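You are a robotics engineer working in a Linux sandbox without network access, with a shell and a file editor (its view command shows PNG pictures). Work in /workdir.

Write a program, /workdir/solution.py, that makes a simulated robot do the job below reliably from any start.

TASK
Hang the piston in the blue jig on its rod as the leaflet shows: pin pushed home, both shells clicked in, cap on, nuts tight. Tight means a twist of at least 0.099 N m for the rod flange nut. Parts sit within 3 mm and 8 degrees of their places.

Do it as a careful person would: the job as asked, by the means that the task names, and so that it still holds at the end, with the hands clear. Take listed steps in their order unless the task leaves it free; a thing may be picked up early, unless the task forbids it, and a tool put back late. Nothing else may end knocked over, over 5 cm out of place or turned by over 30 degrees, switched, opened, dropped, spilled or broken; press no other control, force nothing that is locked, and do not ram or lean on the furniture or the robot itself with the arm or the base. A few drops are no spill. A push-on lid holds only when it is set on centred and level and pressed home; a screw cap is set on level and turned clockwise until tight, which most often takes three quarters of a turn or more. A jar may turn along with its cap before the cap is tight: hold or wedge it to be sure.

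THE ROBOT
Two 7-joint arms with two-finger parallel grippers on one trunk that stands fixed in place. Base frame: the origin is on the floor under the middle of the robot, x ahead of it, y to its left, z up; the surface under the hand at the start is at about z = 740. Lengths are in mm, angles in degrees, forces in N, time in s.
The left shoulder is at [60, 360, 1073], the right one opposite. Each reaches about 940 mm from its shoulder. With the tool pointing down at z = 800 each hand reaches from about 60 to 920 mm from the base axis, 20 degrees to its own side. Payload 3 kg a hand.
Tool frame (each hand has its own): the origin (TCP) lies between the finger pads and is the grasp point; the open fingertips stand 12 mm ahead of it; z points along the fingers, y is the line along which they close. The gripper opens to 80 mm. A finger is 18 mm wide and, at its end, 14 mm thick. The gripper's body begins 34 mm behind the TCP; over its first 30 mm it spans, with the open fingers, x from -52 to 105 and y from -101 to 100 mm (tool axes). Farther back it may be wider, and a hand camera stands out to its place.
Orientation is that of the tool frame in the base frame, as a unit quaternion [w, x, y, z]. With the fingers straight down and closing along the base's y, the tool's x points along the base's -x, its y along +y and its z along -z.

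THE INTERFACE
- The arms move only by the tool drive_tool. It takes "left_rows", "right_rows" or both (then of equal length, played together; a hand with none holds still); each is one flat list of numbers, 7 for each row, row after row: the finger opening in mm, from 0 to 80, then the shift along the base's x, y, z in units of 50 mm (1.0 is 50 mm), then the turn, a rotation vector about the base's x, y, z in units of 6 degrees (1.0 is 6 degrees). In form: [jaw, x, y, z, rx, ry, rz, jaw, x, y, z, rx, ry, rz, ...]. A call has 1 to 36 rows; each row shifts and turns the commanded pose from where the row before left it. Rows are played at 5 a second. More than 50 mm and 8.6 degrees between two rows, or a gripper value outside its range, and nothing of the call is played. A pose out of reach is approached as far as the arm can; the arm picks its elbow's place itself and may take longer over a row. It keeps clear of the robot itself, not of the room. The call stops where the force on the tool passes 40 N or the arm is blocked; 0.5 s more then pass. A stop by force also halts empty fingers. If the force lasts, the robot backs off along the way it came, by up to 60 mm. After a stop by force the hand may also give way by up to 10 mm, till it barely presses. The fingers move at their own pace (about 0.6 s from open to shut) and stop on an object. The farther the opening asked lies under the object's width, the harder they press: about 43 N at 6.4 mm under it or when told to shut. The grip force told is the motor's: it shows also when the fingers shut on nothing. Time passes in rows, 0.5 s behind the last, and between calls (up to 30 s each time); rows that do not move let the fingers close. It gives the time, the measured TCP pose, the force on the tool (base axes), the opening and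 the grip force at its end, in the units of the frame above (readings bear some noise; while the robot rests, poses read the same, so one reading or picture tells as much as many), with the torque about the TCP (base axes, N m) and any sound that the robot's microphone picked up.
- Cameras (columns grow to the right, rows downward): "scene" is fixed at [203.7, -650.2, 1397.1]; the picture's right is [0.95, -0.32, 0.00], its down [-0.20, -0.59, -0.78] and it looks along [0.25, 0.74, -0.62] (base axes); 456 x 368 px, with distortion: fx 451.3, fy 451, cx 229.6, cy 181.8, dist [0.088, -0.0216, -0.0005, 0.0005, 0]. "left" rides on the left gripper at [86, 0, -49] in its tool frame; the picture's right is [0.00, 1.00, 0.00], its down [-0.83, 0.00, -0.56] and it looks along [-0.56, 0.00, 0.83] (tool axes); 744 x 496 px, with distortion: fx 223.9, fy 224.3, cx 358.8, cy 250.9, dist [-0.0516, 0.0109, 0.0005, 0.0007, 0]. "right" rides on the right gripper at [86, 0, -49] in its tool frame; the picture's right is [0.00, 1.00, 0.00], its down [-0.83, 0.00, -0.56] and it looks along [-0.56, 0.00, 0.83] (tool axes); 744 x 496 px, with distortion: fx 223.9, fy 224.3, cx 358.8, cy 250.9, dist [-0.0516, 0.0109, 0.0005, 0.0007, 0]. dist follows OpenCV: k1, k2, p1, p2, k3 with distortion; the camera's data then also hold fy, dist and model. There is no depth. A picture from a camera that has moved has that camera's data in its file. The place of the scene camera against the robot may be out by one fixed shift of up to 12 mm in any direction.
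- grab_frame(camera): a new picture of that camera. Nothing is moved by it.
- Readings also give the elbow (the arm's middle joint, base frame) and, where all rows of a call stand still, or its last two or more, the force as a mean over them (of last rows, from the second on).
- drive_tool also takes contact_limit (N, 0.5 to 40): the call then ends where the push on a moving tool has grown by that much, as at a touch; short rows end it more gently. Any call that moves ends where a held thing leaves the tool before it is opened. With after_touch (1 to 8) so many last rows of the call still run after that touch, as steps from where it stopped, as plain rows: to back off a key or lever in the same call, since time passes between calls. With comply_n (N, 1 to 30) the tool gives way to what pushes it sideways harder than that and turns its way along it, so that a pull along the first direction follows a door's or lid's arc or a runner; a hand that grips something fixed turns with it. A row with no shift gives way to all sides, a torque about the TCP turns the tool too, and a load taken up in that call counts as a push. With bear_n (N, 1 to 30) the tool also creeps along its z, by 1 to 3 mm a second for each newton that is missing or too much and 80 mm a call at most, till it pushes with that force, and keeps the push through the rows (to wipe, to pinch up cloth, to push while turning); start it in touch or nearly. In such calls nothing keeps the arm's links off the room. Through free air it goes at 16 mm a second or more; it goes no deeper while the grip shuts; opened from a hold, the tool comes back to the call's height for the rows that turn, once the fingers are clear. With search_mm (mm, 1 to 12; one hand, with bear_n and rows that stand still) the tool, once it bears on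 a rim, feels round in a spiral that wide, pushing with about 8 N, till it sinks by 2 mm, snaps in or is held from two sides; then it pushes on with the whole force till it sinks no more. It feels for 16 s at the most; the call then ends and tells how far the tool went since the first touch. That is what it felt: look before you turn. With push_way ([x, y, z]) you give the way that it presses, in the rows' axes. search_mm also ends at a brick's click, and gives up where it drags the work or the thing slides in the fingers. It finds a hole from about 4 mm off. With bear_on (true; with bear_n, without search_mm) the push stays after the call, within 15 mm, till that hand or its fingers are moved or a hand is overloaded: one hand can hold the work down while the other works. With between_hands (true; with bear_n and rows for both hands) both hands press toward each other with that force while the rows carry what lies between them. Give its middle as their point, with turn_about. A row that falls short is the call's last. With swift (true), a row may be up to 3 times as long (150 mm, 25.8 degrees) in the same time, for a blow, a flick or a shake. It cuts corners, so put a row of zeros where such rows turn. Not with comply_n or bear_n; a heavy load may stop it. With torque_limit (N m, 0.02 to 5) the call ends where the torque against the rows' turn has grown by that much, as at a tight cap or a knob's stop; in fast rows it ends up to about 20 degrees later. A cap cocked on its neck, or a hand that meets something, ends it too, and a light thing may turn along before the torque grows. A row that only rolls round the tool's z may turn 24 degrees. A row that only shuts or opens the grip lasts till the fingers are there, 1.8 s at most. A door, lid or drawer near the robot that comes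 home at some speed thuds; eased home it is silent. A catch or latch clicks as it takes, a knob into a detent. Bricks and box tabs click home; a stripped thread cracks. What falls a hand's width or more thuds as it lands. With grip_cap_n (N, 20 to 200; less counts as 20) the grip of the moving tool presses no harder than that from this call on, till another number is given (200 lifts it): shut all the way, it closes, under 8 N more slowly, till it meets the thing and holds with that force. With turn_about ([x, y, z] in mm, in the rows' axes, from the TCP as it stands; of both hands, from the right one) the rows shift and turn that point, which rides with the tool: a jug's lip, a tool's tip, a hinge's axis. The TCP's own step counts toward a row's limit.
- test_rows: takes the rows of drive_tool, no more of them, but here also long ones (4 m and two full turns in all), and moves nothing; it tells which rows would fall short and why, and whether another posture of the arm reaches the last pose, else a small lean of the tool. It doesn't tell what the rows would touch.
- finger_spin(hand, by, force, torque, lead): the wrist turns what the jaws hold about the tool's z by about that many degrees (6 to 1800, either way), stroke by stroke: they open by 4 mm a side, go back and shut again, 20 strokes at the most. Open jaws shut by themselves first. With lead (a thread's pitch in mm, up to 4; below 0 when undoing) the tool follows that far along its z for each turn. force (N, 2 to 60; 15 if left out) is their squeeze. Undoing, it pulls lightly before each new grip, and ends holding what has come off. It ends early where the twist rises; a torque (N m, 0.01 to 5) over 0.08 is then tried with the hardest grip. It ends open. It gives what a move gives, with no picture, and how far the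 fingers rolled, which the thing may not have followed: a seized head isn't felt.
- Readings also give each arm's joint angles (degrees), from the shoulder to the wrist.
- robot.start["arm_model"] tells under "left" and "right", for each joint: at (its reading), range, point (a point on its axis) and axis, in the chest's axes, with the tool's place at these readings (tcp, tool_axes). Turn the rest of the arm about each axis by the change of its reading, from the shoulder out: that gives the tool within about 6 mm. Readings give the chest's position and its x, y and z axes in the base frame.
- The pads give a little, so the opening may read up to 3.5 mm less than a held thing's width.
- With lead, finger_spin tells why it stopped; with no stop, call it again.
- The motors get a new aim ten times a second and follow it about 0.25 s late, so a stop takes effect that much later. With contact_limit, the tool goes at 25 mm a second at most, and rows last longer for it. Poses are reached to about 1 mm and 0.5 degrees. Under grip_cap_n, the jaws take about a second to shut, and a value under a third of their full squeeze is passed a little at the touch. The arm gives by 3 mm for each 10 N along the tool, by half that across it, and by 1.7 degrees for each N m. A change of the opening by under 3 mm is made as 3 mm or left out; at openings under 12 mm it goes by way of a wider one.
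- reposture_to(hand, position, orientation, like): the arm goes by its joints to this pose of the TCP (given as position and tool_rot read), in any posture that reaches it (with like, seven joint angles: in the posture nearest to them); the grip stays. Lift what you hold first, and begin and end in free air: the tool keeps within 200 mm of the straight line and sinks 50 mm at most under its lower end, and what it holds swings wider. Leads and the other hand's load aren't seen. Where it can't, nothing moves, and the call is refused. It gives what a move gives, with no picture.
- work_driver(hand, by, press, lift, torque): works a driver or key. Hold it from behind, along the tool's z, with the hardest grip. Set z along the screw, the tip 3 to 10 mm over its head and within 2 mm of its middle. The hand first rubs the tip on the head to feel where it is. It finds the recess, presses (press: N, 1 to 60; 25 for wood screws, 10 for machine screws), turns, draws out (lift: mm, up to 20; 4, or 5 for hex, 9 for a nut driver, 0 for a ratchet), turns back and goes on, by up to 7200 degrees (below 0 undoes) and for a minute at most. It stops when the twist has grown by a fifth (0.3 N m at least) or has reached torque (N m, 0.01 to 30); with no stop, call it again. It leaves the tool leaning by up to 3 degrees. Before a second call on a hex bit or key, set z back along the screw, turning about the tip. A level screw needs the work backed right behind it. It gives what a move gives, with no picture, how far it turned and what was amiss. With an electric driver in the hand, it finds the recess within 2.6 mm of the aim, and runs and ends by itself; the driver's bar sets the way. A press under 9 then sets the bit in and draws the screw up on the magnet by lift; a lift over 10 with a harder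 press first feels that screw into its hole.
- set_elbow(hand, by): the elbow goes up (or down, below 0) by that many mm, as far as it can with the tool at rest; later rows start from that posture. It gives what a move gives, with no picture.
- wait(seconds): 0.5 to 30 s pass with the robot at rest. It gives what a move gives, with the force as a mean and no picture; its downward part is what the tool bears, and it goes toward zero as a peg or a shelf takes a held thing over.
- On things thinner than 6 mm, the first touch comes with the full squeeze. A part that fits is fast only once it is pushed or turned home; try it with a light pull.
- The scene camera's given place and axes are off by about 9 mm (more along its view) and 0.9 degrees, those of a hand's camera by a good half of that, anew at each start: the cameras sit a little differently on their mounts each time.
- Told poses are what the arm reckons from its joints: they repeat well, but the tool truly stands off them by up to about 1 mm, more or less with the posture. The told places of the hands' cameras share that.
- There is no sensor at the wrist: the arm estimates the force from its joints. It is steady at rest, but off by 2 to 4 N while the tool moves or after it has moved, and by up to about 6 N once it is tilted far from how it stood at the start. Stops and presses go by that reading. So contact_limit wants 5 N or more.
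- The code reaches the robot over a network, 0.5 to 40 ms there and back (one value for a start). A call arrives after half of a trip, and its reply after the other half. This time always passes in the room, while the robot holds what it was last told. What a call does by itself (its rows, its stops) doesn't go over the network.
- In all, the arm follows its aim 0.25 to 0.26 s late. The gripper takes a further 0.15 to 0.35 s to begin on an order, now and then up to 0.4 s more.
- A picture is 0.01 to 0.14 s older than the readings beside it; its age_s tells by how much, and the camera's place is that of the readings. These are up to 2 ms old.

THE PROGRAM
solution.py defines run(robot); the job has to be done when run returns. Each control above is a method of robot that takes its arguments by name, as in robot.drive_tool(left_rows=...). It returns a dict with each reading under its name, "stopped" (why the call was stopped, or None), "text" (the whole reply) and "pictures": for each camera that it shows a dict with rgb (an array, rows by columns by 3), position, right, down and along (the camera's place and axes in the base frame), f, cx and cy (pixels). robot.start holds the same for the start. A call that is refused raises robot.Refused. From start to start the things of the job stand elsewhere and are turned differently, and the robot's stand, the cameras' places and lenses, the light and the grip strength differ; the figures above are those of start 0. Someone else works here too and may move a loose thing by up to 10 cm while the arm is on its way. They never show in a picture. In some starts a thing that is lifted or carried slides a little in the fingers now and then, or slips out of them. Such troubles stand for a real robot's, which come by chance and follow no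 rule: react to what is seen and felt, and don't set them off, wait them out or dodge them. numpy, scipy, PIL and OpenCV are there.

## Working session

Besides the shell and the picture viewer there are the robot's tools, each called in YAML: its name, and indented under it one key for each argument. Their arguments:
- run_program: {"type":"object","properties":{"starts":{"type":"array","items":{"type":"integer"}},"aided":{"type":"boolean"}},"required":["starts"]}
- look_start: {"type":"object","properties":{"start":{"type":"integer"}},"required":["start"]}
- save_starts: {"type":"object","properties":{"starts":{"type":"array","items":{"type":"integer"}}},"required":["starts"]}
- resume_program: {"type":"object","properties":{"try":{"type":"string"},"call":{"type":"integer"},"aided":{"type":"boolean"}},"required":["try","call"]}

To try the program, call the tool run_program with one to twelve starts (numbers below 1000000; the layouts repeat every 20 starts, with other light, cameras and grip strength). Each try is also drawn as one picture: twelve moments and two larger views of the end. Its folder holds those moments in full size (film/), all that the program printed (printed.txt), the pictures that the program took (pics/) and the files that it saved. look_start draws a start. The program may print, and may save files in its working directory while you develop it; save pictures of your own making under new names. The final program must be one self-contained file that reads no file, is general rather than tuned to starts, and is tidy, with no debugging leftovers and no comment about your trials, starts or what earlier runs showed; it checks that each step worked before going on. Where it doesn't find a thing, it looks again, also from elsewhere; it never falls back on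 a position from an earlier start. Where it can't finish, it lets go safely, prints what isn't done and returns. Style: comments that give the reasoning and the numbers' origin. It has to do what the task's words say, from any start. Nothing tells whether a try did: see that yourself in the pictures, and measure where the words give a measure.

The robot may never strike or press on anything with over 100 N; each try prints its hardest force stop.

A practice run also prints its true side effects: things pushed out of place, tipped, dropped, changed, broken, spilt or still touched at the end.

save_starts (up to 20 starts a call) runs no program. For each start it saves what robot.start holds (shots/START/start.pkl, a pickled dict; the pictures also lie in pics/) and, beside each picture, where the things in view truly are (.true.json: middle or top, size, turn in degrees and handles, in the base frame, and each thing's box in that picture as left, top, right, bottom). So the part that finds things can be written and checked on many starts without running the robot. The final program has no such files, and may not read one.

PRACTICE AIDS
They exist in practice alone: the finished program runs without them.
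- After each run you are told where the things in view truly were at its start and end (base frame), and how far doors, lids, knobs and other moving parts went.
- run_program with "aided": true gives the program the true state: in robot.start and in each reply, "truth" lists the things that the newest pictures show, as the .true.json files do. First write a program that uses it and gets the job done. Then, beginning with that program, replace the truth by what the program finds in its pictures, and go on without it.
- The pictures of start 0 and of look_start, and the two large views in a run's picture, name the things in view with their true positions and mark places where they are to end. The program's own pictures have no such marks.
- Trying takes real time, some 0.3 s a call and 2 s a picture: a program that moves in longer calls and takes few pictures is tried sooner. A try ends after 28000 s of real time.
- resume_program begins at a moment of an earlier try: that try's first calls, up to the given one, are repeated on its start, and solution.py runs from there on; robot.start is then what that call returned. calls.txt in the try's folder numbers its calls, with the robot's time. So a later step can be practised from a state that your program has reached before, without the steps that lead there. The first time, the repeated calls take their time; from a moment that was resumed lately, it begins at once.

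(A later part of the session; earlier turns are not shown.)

View /workdir/dev/v.png

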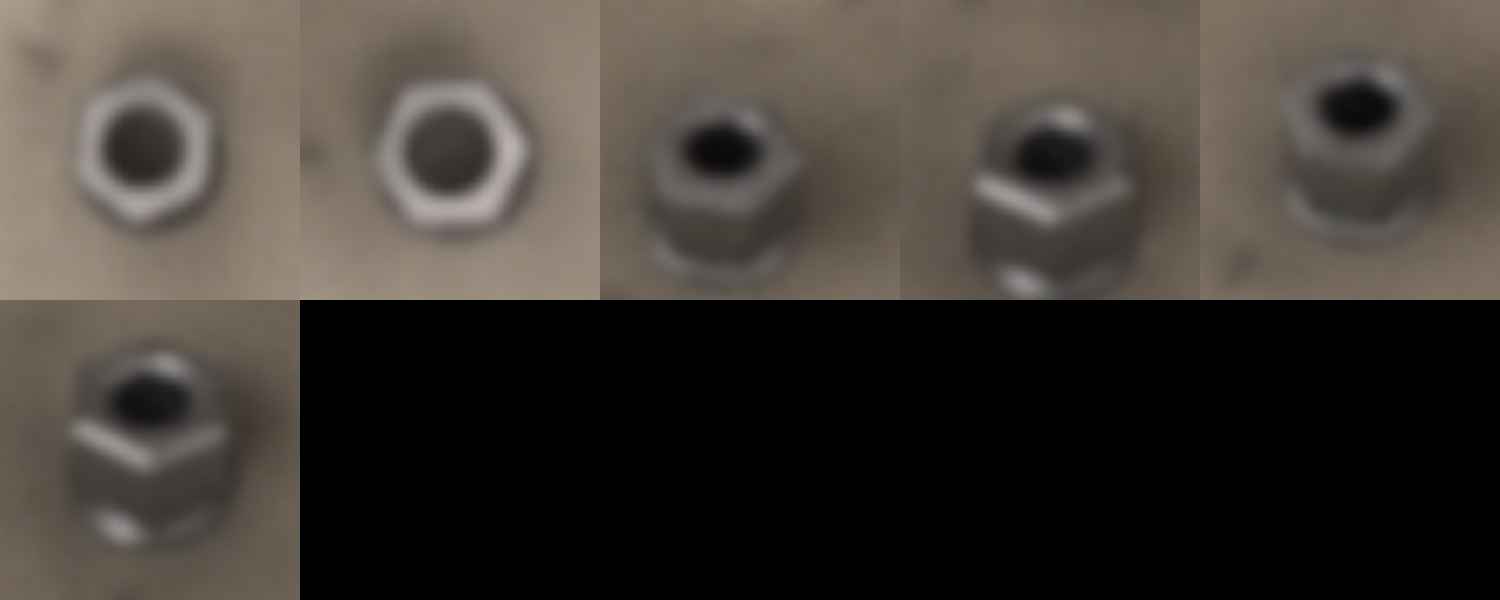

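```bash
cd /workdir; python3 dev/l.py 026_start25 'CHOSE to fit the copper' 'not found' | cut -c1-170; echo; python3 dev/l.py 026_start21 'fit_silver' 'fit_cap' | cut -c1-170
```

```text
 CHOSE to fit the copper shell: right #1 cost 4.0 [550.2,28.8,907.6] tilt 0 yaw 90
 refit copper shell held sc0.68 moved [1.1,-0.4,0.5] [0.1,0.1,0.3] at [550,48.2,942.1] err [1,-0.2,-0.1] tilt 1 yaw -1.0
 refit rod sc0.61 moved [0.1,1.9,-0.1] [-0.1,0.4,-1.4] at [550.4,51,850.7] err [0.6,0,0.3] tilt 0 yaw -1.0
 #226 r drive<8> [549.1,31.4,952.5] w 16.8
 #227 r drive<6> [549.3,31.6,944] w 16.8
 #228 r drive<8> [549.1,32,908.5] w 16.8
 CHOSE to press the copper shell: right #4 cost 2.3 [544.7,51.1,897.5] tilt 50 yaw 179
 refit rod sc0.32 moved [-0.7,-0.9,-0.1] [-0.2,0,-0.4] at [549.7,49.9,850.6] err [1.3,0.1,0.4] tilt 0 yaw -2.0
PRINT Setback: the work is not as it was left
RECOVER
=== fit_copper
 CHOSE to press the copper shell: left #1 cost 2.5 [556.1,50.8,897.5] tilt 50 yaw -1
 refit rod sc0.59 moved [0.5,-0.8,-0.1] [0,-0.3,-0.4] at [551.1,50.2,850.6] err [-0.1,-0.2,0.4] tilt 0 yaw -2.0
 #252 l drive<10> [556.6,50.2,908.9] w 19.1 T14
 #253 l drive<18> [556.7,50.2,908.9] w 19.1
 #256 l drive<12> [557.4,49.5,893.7] w 0.0 T14
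 #257 l drive<22> [557.8,49.8,893.5] w 0.0 T8
 #258 l drive<30> [557.9,49.8,893.5] w 0.0 T9
 #259 l drive<38> [560,49,894.1] w 0.3 F [-0.7,-0.5,5.4] stopped in row 10 (left hand): the force on the tool passed its limit at 45 N
PRINT Setback: the copper shell did not click
RECOVER
=== fit_copper
 LOOK_AROUND
 locate copper shell half (150,150): NONE err [8.6,0,-0.6] tilt 1 yaw -2.0
 SURVEY
 fixtures [('leaflet','[744.5,9,739.2]',0.68),('tray','[579.2,-381,738.4]',0.67),('board','[510.6,-92.7,739.1]',0.56)]
 locate copper shell half (260,360): NONE err [29.3,51.5,143] tilt 1 yaw -2.0
PRINT Setback: the copper shell was not found

=== fit_silver
 APPROACH silver shell to_go [24.5 14. 27.5]
  locate silver shell half (25,25): [473.4,-197.2,749] up [-1,0,0] sc0.76 err [-0.4,0.2,0] tilt 90 yaw 134.0
 PICK silver shell right grip 6 open 58 cost 23.1 [478,-206.7,762] tilt 48 yaw -64
  #174 r drive<8> [478.3,-206.1,762.4] w 58.0
  #175 r drive [478.3,-206.1,762.4] w 43.5
 PUT DOWN silver shell
  drop cost 14.2 at [478.4,-217.5,764] tool tilt 26 yaw 140 up [0,0.19,0.98]
  refit silver shell held sc0.79 moved [-1.1,-0.1,0.4] [0.1,0.1,-0.1] at [480.9,-217.3,798] err [0.1,-1.7,0] tilt 16 yaw -40.0
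  #182 r drive<8> [489.5,-226.3,770.5] w 43.5
  #183 r drive<8> [489,-226.5,766.4] w 43.5 T8
 APPROACH silver shell to_go [24.5 14. 27.5]
  locate silver shell half (25,25): [483.8,-222.6,751] up [0,0.18,0.98] sc0.61 err [-1.8,-0.4,0] tilt 11 yaw -40.0
  locate silver shell half (25,25): [482.7,-222.4,751.1] up [0,0.21,0.98] sc0.43 err [-0.7,-0.6,-0.1] tilt 11 yaw -40.0
 PICK silver shell left grip 1 open 31 cost 12.6 [493.5,-209.1,772.8] tilt 12 yaw -129
  #199 l drive<8> [493.6,-209,772.2] w 30.7
  #200 l drive [493.6,-209,772.1] w 16.8
PRINT Setback: there is no room to fit the silver shell
RECOVER
 PUT DOWN silver shell
  drop cost 14.2 at [483,-219.9,762.4] tool tilt 11 yaw 170 up [0,0.19,0.98]
  refit silver shell held sc0.59 moved [-0.1,0.2,-1.1] [0,1.1,-0.2] at [482,-219.5,796.5] err [-2,0.5,-0.5] tilt 12 yaw -100.0
  #205 l drive<8> [504.7,-223.5,766.5] w 16.8
  #206 l drive<8> [505.9,-223.9,762] w 16.8
=== fit_silver
 APPROACH silver shell to_go [24.5 14. 27.5]
  locate silver shell half (25,25): [479.2,-218.1,751] up [0,0.19,0.98] sc0.50 err [-0.2,-0.9,0] tilt 11 yaw -100.0
 PICK silver shell left grip 0 open 31 cost 12.6 [461.7,-215.2,772.1] tilt 11 yaw 171
  #215 l drive<8> [461.5,-215,771.5] w 30.9
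  #216 l drive [461.3,-214.9,772.7] w 16.8
 CHOSE to fit the silver shell: left #1 cost 3.6 [517.3,-64,781.9] tilt 0 yaw -92
 refit silver shell held sc0.56 moved [-0.2,0.4,-0.9] [-0.1,-0.2,0.7] at [519.1,-41.8,792] err [-0.1,-0.2,-1] tilt 1 yaw -4.0
 refit cap sc0.03 moved [0.9,-0.9,0] [0,0,1.2] at [518.9,-43.1,754] err [37.1,63.1,0] tilt 0 yaw -12.0
PRINT Setback: the work is not as it was left
RECOVER
 PUT DOWN silver shell
  drop cost 14.0 at [482.8,-80.6,762.4] tool tilt 11 yaw -29 up [0,0.19,0.98]
  refit silver shell held sc0.59 moved [-0.5,0,0.4] [0.1,-0.4,0.6] at [480.6,-79.8,795.7] err [-0.6,0.8,0.3] tilt 11 yaw 58.0
  #228 l drive<8> [501.8,-91.5,768.2] w 16.8
  #229 l drive<8> [502.4,-92,762.7] w 16.8
=== fit_silver
 LOOK_AROUND
 locate cap half (150,150): [556.8,20.3,754] up [0,0,-1] sc0.67 err [-0.8,-0.3,0] tilt 0 yaw -12.0
 APPROACH cap to_go [ 0. 10. 20. 20.5]
  locate cap half (25,25): [556.8,20.8,754] up [0,0,-1] sc0.72 err [-0.8,-0.8,0] tilt 0 yaw -12.0
 PICK cap right grip 33 open 36 cost 9.3 [550.6,-10.9,759.7] tilt 36 yaw -101
  #250 r drive<8> [549.8,-9.7,759.9] w 35.7
  #251 r drive [549.8,-9.8,760.1] w 22.1
 PUT DOWN cap
  drop cost 0.2 at [500.9,20.5,768] tool tilt 36 yaw 150 up [0,0,-1]
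  refit cap held sc0.70 moved [-1.7,-0.1,0.3] [0,0.1,-0.1] at [500.7,22.8,797.7] err [-0.7,-0.8,1.3] tilt 0 yaw -120.0
  #260 r drive<8> [474.3,36,765.6] w 22.1
  #261 r drive<8> [474.6,36.6,759.9] w 22.1 T8
 APPROACH silver shell to_go [24.5 14. 27.5]
  locate silver shell half (25,25): [480.8,-78.7,751] up [0,0.2,0.98] sc0.55 err [-0.8,0.7,0] tilt 11 yaw 59.0
 PICK silver shell right grip 0 open 31 cost 12.6 [501.8,-91.1,763.9] tilt 11 yaw -31
  #272 r drive<8> [502.1,-90.5,763.8] w 30.0
  #273 r drive [502.1,-90.5,763.9] w 16.8
 CHOSE to fit the silver shell: right #0 cost 4.0 [482.4,31.2,781.4] tilt 0 yaw 150
 refit silver shell held sc0.67 moved [0.5,-0.2,-0.4] [-0.1,1,-0.4] at [502.2,21.9,791.5] err [-1.2,-0.9,-0.5] tilt 0 yaw -118.0
 refit cap sc0.61 moved [0.2,1.6,-0.3] [0,0,-0.2] at [501.1,22.1,753.7] err [-1.1,-1.1,0.3] tilt 0 yaw -120.0
 #283 r drive<8> [482.5,33.4,798.4] w 16.8
 #284 r drive<6> [481.9,33.1,790.6] w 16.8
 #285 r drive<8> [482.2,32.9,781.1] w 16.8
 CHOSE to press the silver shell: right #3 cost 1.9 [501.1,22.1,768.7] tilt 0 yaw 60
 refit cap sc0.71 moved [1.1,-0.6,-0.3] [0,0,0.1] at [502.2,21.4,753.4] err [-2.2,-0.4,0.6] tilt 0 yaw -120.0
 #295 r drive<10> [502.9,22,780.8] w 18.9
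 #296 r drive<18> [503,22.2,780.8] w 18.9
 #299 r drive<12> [502.7,22.1,765.4] w 0.0 T13
 #300 r drive<22> [503,22.2,764.9] w 0.0 T7
 #301 r drive<30> [502.9,22.2,765.3] w 0.0 T9
 #302 r drive<38> [503.4,23.2,766] w 0.8 F [2.9,-0.6,3.8] stopped in row 10 (right hand): the force on the tool passed its limit at 44 N
PRINT Setback: the silver shell did not click
RECOVER
=== fit_silver
 LOOK_AROUND
 locate silver shell half (150,150): NONE err [1.9,0.9,-0.1] tilt 0 yaw -120.0
 SURVEY
 fixtures [('leaflet','[857,24.9,741]',0.53),('tray','[681.6,-380.2,738.1]',0.66),('board','[654.7,-122,738.2]',0.58)]
 locate silver shell half (260,360): [503.8,23.6,756.6] up [0.03,0.01,1] sc0.46 err [-0.8,-0.6,0.4] tilt 0 yaw -120.0
 CHOSE to press the silver shell: right #0 cost 2.1 [502.2,21.4,768.4] tilt 0 yaw -120
 HOP FAILED to [502.2,21.4,823.4] tilt 0 yaw -80
 refit cap sc0.72 moved [-0.7,-0.1,-0.5] [0,0,0.1] at [501.5,21.4,752.9] err [0.5,-0.4,1.1] tilt 0 yaw -120.0
 #350 r drive<10> [501.5,21.5,779.9] w 18.9
 #351 r drive<18> [501.3,21.3,779.9] w 18.9
 #354 r drive<12> [502.3,21.2,765] w 0.0 T13
 #355 r drive<22> [502.1,21.7,764.9] w 0.0 T7
 #356 r drive<30> [502.5,22.3,764.6] w 0.0 T8
 #357 r drive<38> [502.6,23,766] w 0.4 F [2,-1.3,4.8] stopped in row 10 (right hand): the force on the tool passed its limit at 44 N
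PRINT Setback: the silver shell did not click
RECOVER
=== fit_silver
 LOOK_AROUND
 locate silver shell half (150,150): NONE err [-0.8,0.4,0.4] tilt 0 yaw -120.0
 SURVEY
 fixtures [('leaflet','[856.9,24.7,741]',0.52),('tray','[681.7,-380,738.3]',0.66),('board','[654.7,-121.7,738.5]',0.6)]
 locate silver shell half (260,360): [500.8,22.5,753.3] up [0.07,0.02,1] sc0.37 err [2.2,1.5,3.7] tilt 0 yaw -120.0
 CHOSE to press the silver shell: left #0 cost 2.4 [501.5,21.4,767.9] tilt 0 yaw -120
 refit cap sc0.67 moved [-0.4,0,0.2] [0,0,0] at [501.1,21.4,753.1] err [-0.1,0.6,0.9] tilt 0 yaw -120.0
 #405 l drive<10> [501.3,21.2,780.3] w 18.9
 #406 l drive<18> [501.3,21.2,780.3] w 18.9
 #409 l drive<12> [501.3,20.8,765.4] w 0.0 T12
 #410 l drive<22> [501.5,20.1,765.2] w 0.0 T7
 #411 l drive<30> [501.1,17.4,765.3] w 0.0 F [-2.3,1.9,6.9] T9 {'heard': 'snap'}
=== fit_cap
```

```bash
cd /workdir && wc -l src/*.py && cat src/a_geom.py src/b_models.py
```

```text
   261 src/a_geom.py
   112 src/b_models.py
   150 src/c_kin.py
   347 src/d_vision.py
   150 src/e_kinds.py
   176 src/f_scene.py
   121 src/g_arm.py
   429 src/h_hands.py
   350 src/i_job.py
  2096 total
"""Hang the piston that stands in the blue jig on its connecting rod.

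The leaflet's order: rod into the piston, pin in from the robot's side, copper shell into the
rod, silver shell into the cap, cap onto the studs, two flange nuts.

Everything is found with the hand cameras, by matching the edges of small solid models. A part
that does not lie in a way from which it can be fitted, as at the start or after a slip, is
turned over on the bench till it does. Lengths are in mm, angles in degrees, forces in N.
"""

from collections import namedtuple
from copy import copy
from functools import cached_property
from itertools import islice, product

import cv2
import numpy as np
from scipy import ndimage
from scipy.spatial import cKDTree
from scipy.spatial.transform import Rotation

# ---------------------------------------------------------------------------------------------
# Poses, as 4 x 4 matrices
# ---------------------------------------------------------------------------------------------


def turn(vector):
    return Rotation.from_rotvec(np.radians(np.asarray(vector, float))).as_matrix()


def turn_of(T):
    return np.degrees(Rotation.from_matrix(T[..., :3, :3]).as_rotvec())


def pose(p=(0, 0, 0), R=np.eye(3)):
    T = np.eye(4)
    T[:3, :3], T[:3, 3] = R[:3, :3], p
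    return T


def shift(x, y, z):
    return pose((x, y, z))


def rx(a):
    return pose(R=turn((a, 0, 0)))


def ry(a):
    return pose(R=turn((0, a, 0)))


def rz(a):
    return pose(R=turn((0, 0, a)))


def squared(M):
    """The rotation nearest to a matrix of rounded axes."""
    u, _, v = np.linalg.svd(np.asarray(M, float))
    return u @ v


inv = np.linalg.inv


def apply(T, P):
    return np.asarray(P, float) @ T[:3, :3].T + T[:3, 3]


def apply_all(Ts, P):
    """The points P under each of the poses Ts."""
    return P @ Ts[:, :3, :3].transpose(0, 2, 1) + Ts[:, None, :3, 3]


def norm(v):
    return np.linalg.norm(v, axis=-1)


def unit(v):
    return np.asarray(v, float) / np.maximum(norm(v), 1e-9)[..., None]


def angle(u, v):
    return float(np.degrees(np.arccos(np.clip(unit(u) @ unit(v), -1, 1))))


def gap(A, B):
    """Distance and angle between two poses."""
    return float(norm(A[:3, 3] - B[:3, 3])), float(norm(turn_of(inv(A) @ B)))


def between(A, B, step=12.0, swing=5.0):
    """Poses along the straight, evenly turning way from A to B, without A."""
    distance, turned = gap(A, B)
    count = int(np.ceil(max(distance / step, turned / swing, 1)))
    d, w = B[:3, 3] - A[:3, 3], turn_of(B @ inv(A))
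    return np.array([pose(A[:3, 3] + s * d, turn(s * w) @ A[:3, :3])
                     for s in np.arange(1, count + 1) / count])


# ---------------------------------------------------------------------------------------------
# Solids: unions of prisms, with their edges, their skin and an exact test of what they hide
# ---------------------------------------------------------------------------------------------


def arc(r, a0, a1, n, centre=(0, 0)):
    a = np.radians(np.linspace(a0, a1, n))
    return np.c_[r * np.cos(a), r * np.sin(a)] + centre


def circle(r, centre=(0, 0), n=24):
    return arc(r, 0, 360, n + 1, centre)[:-1]


def rect(u0, u1, v0, v1):
    return np.array([[u0, v0], [u1, v0], [u1, v1], [u0, v1]], float)


def mirrored(half):
    """A closed outline from its half at u >= 0."""
    half = np.asarray(half, float)
    other = half[::-1] * (-1, 1)
    return np.vstack([half, other[np.abs(other[:, 0]) > 1e-6]])


def spaced(lo, hi, step):
    """Numbers from lo to hi, both included, at most step apart."""
    return np.linspace(lo, hi, int(np.ceil(norm(np.atleast_1d(hi - lo)) / step)) + 1)


class Prism:
    """Closed flat loops (an outline, then holes) drawn along one axis from lo to hi.

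    The loops' coordinates are (y, z) along x, (x, z) along y and (x, y) along z. A prism that
    is not drawn has no edges to match; it still hides things and is in the way. A floor is one
    on which parts may lie.
    """

    def __init__(self, axis, lo, hi, *loops, drawn=True, floor=False):
        self.axis, self.lo, self.hi, self.loops = axis, lo, hi, loops
        self.drawn, self.floor = drawn, floor
        self.plane = [i for i in range(3) if i != axis]
        self.a = np.vstack(loops).astype(float)
        self.b = np.vstack([np.roll(loop, -1, 0) for loop in loops]).astype(float)
        self.before = np.vstack([np.roll(loop, 1, 0) for loop in loops]).astype(float)

    def lift(self, flat, level):
        P = np.empty((len(flat), 3))
        P[:, self.plane], P[:, self.axis] = flat, level
        return P

    def moved(self, d):
        return Prism(self.axis, self.lo + d[self.axis], self.hi + d[self.axis],
                     *[loop + d[self.plane] for loop in self.loops], drawn=self.drawn)

    def faces(self):
        """The corners of the two end faces, and of all the side faces."""
        lo, hi = (self.lift(self.a, level) for level in (self.lo, self.hi))
        sides = np.stack([lo, self.lift(self.b, self.lo), self.lift(self.b, self.hi), hi], 1)
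        return np.stack([lo, hi])[:, :len(self.loops[0])], sides

    def edges(self):
        """Ends of all edges, and the normals of the two faces at a smooth one (else zeros)."""
        n1, n2 = (unit(d[:, ::-1] * (1, -1)) for d in (self.a - self.before, self.b - self.a))
        smooth = ((n1 * n2).sum(1) > np.cos(np.radians(24)))[:, None]
        none = np.zeros((2 * len(self.a), 3))
        lo, hi = self.lift(self.a, self.lo), self.lift(self.a, self.hi)
        return (np.vstack([lo, hi, lo]),
                np.vstack([self.lift(self.b, self.lo), self.lift(self.b, self.hi), hi]),
                np.vstack([none, self.lift(n1 * smooth, 0)]),
                np.vstack([none, self.lift(n2 * smooth, 0)]))

    def skin(self, step):
        """Points about step apart all over the prism."""
        rim = np.vstack([spaced(a, b, step)[:-1] for a, b in zip(self.a, self.b)])
        grid = np.meshgrid(*[spaced(u.min(), u.max(), step) for u in self.a.T])
        grid = np.stack(grid, -1).reshape(-1, 2)
        face = grid[self.contains(grid)]
        return np.vstack([self.lift(rim, level) for level in spaced(self.lo, self.hi, step)]
                         + [self.lift(face, level) for level in (self.lo, self.hi)])

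    def contains(self, flat):
        a, b = self.a, self.b
        u, v = flat[:, :1], flat[:, 1:]
        spans = (a[:, 1] > v) != (b[:, 1] > v)
        at = a[:, 0] + (v - a[:, 1]) * (b[:, 0] - a[:, 0]) / (b[:, 1] - a[:, 1] + 1e-12)
        return (spans & (at > u)).sum(1) % 2 == 1

    def blocks(self, P, eye):
        """Which of the straight lines from the points P to the eye pass through the prism."""
        d = eye - P
        d = np.where(np.abs(d) < 1e-9, 1e-9, d)
        box = [self.lift(self.a.min(0)[None], self.lo), self.lift(self.a.max(0)[None], self.hi)]
        ta, tb = (box[0] - P) / d, (box[1] - P) / d
        t0 = np.maximum(np.minimum(ta, tb).max(1) - 1e-6, 0)
        t1 = np.minimum(np.maximum(ta, tb).min(1) + 1e-6, 1)
        out = t0 < t1
        i = np.flatnonzero(out)
        if len(i):
            s = (P[i] + d[i] * t0[i, None])[:, self.plane]
            r = (d[i] * (t1 - t0)[i, None])[:, self.plane]
            e, w = self.b - self.a, self.a - s[:, None]
            det = r[:, :1] * e[:, 1] - r[:, 1:] * e[:, 0] + 1e-15
            on_ray = (w[..., 0] * e[:, 1] - w[..., 1] * e[:, 0]) / det
            on_edge = (w[..., 0] * r[:, 1:] - w[..., 1] * r[:, :1]) / det
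            crosses = (on_ray > 0) & (on_ray < 1) & (on_edge >= 0) & (on_edge <= 1)
            out[i] = crosses.any(1) | self.contains(s)
        return out


class Solid:
    """Prisms, and perhaps bare lines (pairs of ends) that are matched besides their edges."""

    def __init__(self, *prisms, lines=(), grain=5.0):
        self.prisms, self.grain = prisms, grain
        self.lines = np.array(lines, float).reshape(-1, 2, 3)
        a, b = self.lines.transpose(1, 0, 2)
        parts = [p.edges() for p in prisms if p.drawn] + [(a, b, 0 * a, 0 * a)]
        self.a, self.b, self.n1, self.n2 = (np.vstack(x) for x in zip(*parts))

    @cached_property
    def skin(self):
        return np.vstack([p.skin(self.grain) for p in self.prisms])

    @cached_property
    def middle(self):
        return (self.a.min(0) + self.a.max(0)) / 2

    def joined(self, other, d=(0, 0, 0)):
        """This solid with another one, whose origin comes to lie at d."""
        d = np.array(d, float)
        return Solid(*self.prisms, *[p.moved(d) for p in other.prisms], grain=self.grain,
                     lines=np.vstack([self.lines, other.lines + d]))

    def grounded(self, T):
        """The pose with T's turn in which the solid stands on z = 0, its middle over the origin."""
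        x, y, _ = apply(T, self.middle)
        return shift(-x, -y, -apply(T, self.skin)[:, 2].min()) @ T

    def hides(self, P, eye):
        """P and the eye in the solid's own frame; a point on its surface does not hide itself."""
        P = P + 0.5 * unit(eye - P)
        out = np.zeros(len(P), bool)
        for prism in self.prisms:
            i = np.flatnonzero(~out)
            out[i] = prism.blocks(P[i], eye)
        return out

    def outline(self, eye, step, phase=0.5):
        """Points step apart on the edges that are seen from the eye, and the edges' directions."""
        view = eye - self.a
        shown = (self.n1 * view).sum(1) * (self.n2 * view).sum(1) <= 0
        length = norm(self.b - self.a) * shown
        ends = np.cumsum(length)
        s = np.arange(step * phase, ends[-1], step)
        i = np.searchsorted(ends, s)
        along = unit(self.b[i] - self.a[i])
        P = self.b[i] - along * (ends[i] - s)[:, None]
        # An edge that points at the eye is only a dot in the picture.
        keep = ~self.hides(P, eye) & (np.abs((along * unit(eye - P)).sum(1)) < 0.96)
        return P[keep], along[keep]


# ---------------------------------------------------------------------------------------------
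# The things of the job. Their sizes were measured in close pictures from several sides.
# In each part's frame x runs along its bore and z points up as it is fitted.
# ---------------------------------------------------------------------------------------------

BORE_HEIGHT = 43.0      # the piston's pin bore over the bench
ROD_LENGTH = 112.0      # small end to big end, centre to centre
SADDLE = 22.5           # radius of the big end's bore, and of the shells' backs
LINING = 20.4           # a shell's inner radius
STUD_Y, STUD_LENGTH = 30.0, 38.5
CAP_HEIGHT, NUT_HEIGHT, PIN_LENGTH = 28.0, 12.0, 56.0
BOSS_FACE = 30.0        # from the piston's axis to the outer faces of its bosses


def jig_solid():
    """Origin on the bench under the piston's axis."""
    post = np.array([[39.7, 10], [49, 10], [49, 151.8], [43, 151.8], [39.7, 147.7]])
    bolts = [Prism(2, 10, 13, circle(5, (x, y), 8), drawn=False)
             for x in (-45, 45) for y in (-55, 55)]
    return Solid(Prism(2, 1.5, 10, rect(-55.1, 55.1, -65.1, 65.1), floor=True),
                 Prism(0, -8, 8, post), Prism(0, -8, 8, post * (-1, 1)),
                 Prism(2, 10, 18, circle(38.3, n=20), drawn=False), *bolts, grain=7)


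def piston_solid():
    """Crown down; origin in the middle of the pin bore."""
    boss = np.vstack([arc(14.3, 0, 180, 11), [[-16, -15], [16, -15]]]), circle(9.2, n=20)
    skirt = np.vstack([arc(36, 44.3, 135.7, 9), arc(32.3, 135.7, 44.3, 9)])
    webs = [Prism(2, -15, 14, rect(x - 1.5, x + 1.5, y - 6, y + 6), drawn=False)
            for x in (-23.5, 23.5) for y in (-20, 20)]
    return Solid(Prism(0, 12, BOSS_FACE, *boss), Prism(0, -BOSS_FACE, -12, *boss),
                 Prism(2, -15, 23, skirt), Prism(2, -15, 23, -skirt),
                 Prism(2, -31, -14.5, circle(36, n=20), drawn=False), *webs, grain=7)


def rod_solid():
    """Origin in the small end."""
    top = ROD_LENGTH
    fork = mirrored(np.vstack([arc(SADDLE, -90, 0, 7, (0, top)), [
        [38.5, top], [38.5, top - 20], [21.3, top - 26.7], [11.3, top - 42]]]))
    flange = np.array([[11.3, top - 42], [8.1, 11], [5.6, 12.3], [8.8, top - 42]])
    web = mirrored([[10, top - 42], [7, 11.5]])
    studs = [Prism(2, top, top + STUD_LENGTH - 1, circle(3.8, (0, y), 16))
             for y in (-STUD_Y, STUD_Y)]
    return Solid(Prism(0, -11, 11, fork), Prism(0, -10.7, 10.7, circle(13.5), circle(9.3)),
                 Prism(0, -7, 7, flange), Prism(0, -7, 7, flange * (-1, 1)),
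                 Prism(0, -2, 2, web, drawn=False), *studs, grain=7)


def cap_solid():
    """Origin in the middle of its joint face."""
    side = mirrored(np.vstack([arc(SADDLE, 90, 0, 7), [[38.5, 0], [38.5, CAP_HEIGHT]]]))
    rims = [np.c_[circle(4.7, (0, y), 16), np.full(16, z)]
            for y in (-STUD_Y, STUD_Y) for z in (0, CAP_HEIGHT)]
    return Solid(Prism(0, -11, 11, side), grain=6,
                 lines=np.vstack([np.stack([rim, np.roll(rim, 1, 0)], 1) for rim in rims]))


def board_solid():
    """Origin on the bench under its middle; two V cradles at its -y end, pin rails at +y."""
    wedge = np.array([[4, 8], [26, 8], [26, 22]])
    cradles = [Prism(0, x - 5, x + 5, wedge * (s, 1) + (-35, 0))
               for x in (-22, 22) for s in (-1, 1)]
    rails = [Prism(2, 8, 11, rect(-15, 15, y - 1, y + 1), drawn=False, floor=True)
             for y in (33, 47)]
    return Solid(Prism(2, 0.5, 8, rect(-40, 40, -75, 75), floor=True), *cradles, *rails, grain=7)


def leaflet_solid():
    """Origin on the bench under its foot. Its rim and the frame printed in it are matched."""
    rim = np.array([[151, -210, 265], [0, -210, 3], [0, 210, 3], [151, 210, 265]])
    printed = np.array([[139, -203, 244], [3.5, -203, 9], [3.5, 203, 9], [139, 203, 244]])
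    stand = Prism(1, -209, 209, np.array([[1, 0], [190, 0], [160, 265], [153, 265]]), drawn=False)
    return Solid(stand, grain=20,
                 lines=np.vstack([np.stack([c[:-1], c[1:]], 1) for c in (rim, printed)]))


def shell_solid(side):
    """Origin on its axis, hollow side up (side 1) or down. Its ends stop 2 degrees short."""
    wall = np.vstack([arc(SADDLE - 0.1, -178, -2, 13), arc(LINING, -2, -178, 13)])
    return Solid(Prism(0, -9, 9, wall * side))


JIG, PISTON, ROD, CAP = jig_solid(), piston_solid(), rod_solid(), cap_solid()
BOARD, LEAFLET, SHELL = board_solid(), leaflet_solid(), shell_solid(1)
PIN_ON_BOARD = shift(0, 40, 17)
TRAY = Solid(Prism(2, 0, 30, rect(-55, 55, -60, 60), rect(-52, 52, -57, 57)), grain=10)
# The next work place along the bench, seen from the jig: another leaflet and another jig.
NEIGHBOUR = Solid(Prism(2, 0, 270, rect(200, 420, -800, -405), drawn=False),
                  Prism(2, 0, 140, rect(-100, 200, -700, -530), drawn=False), grain=30)
PIN = Solid(Prism(0, -27.7, 27.7, circle(8.9), circle(5.3)), grain=7)
# A nut's origin is in the middle of its flange's face; the flats that face y are 13 mm apart.
NUT = Solid(Prism(2, 1.5, NUT_HEIGHT, circle(7.4, n=6), circle(3.7, n=16)),
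            Prism(2, 0, 1.5, circle(7.6, n=16), circle(3.7, n=16)), grain=6)


def hand_solid(opening):
    """The fingers and the front of the gripper in the tool frame, as things that hide others."""
    finger = np.array([[-0.5, 10], [14.5, 10], [15, -7], [26.5, -22], [26.5, -34], [8.5, -34],
                       [8.5, -20], [14, -19], [7, -7], [-0.5, -7]]) + (opening / 2, 0)
    return Solid(*[Prism(0, -9.5, 9.5, finger * (s, 1), drawn=False) for s in (-1, 1)],
                 Prism(2, -60, -33, rect(-25, 25, -104, 104), drawn=False))


def pad_solid(opening):
    """The sharp borders of the dark finger pads, in the tool frame."""
    far, toe = (-8.45, 7.9, -5.8), (7.5, 9.45, 10.15)
    lines = np.array([(far, (8.45, 8.05, -5.6)), (far, (-8.45, 0.5, -5.8)),
                      (toe, (8.45, 9.15, -5.6)), (toe, (7.5, 0.5, 10.15))]) + (0, opening / 2, 0)
    return Solid(lines=np.vstack([lines, lines * (1, -1, 1)]))
```

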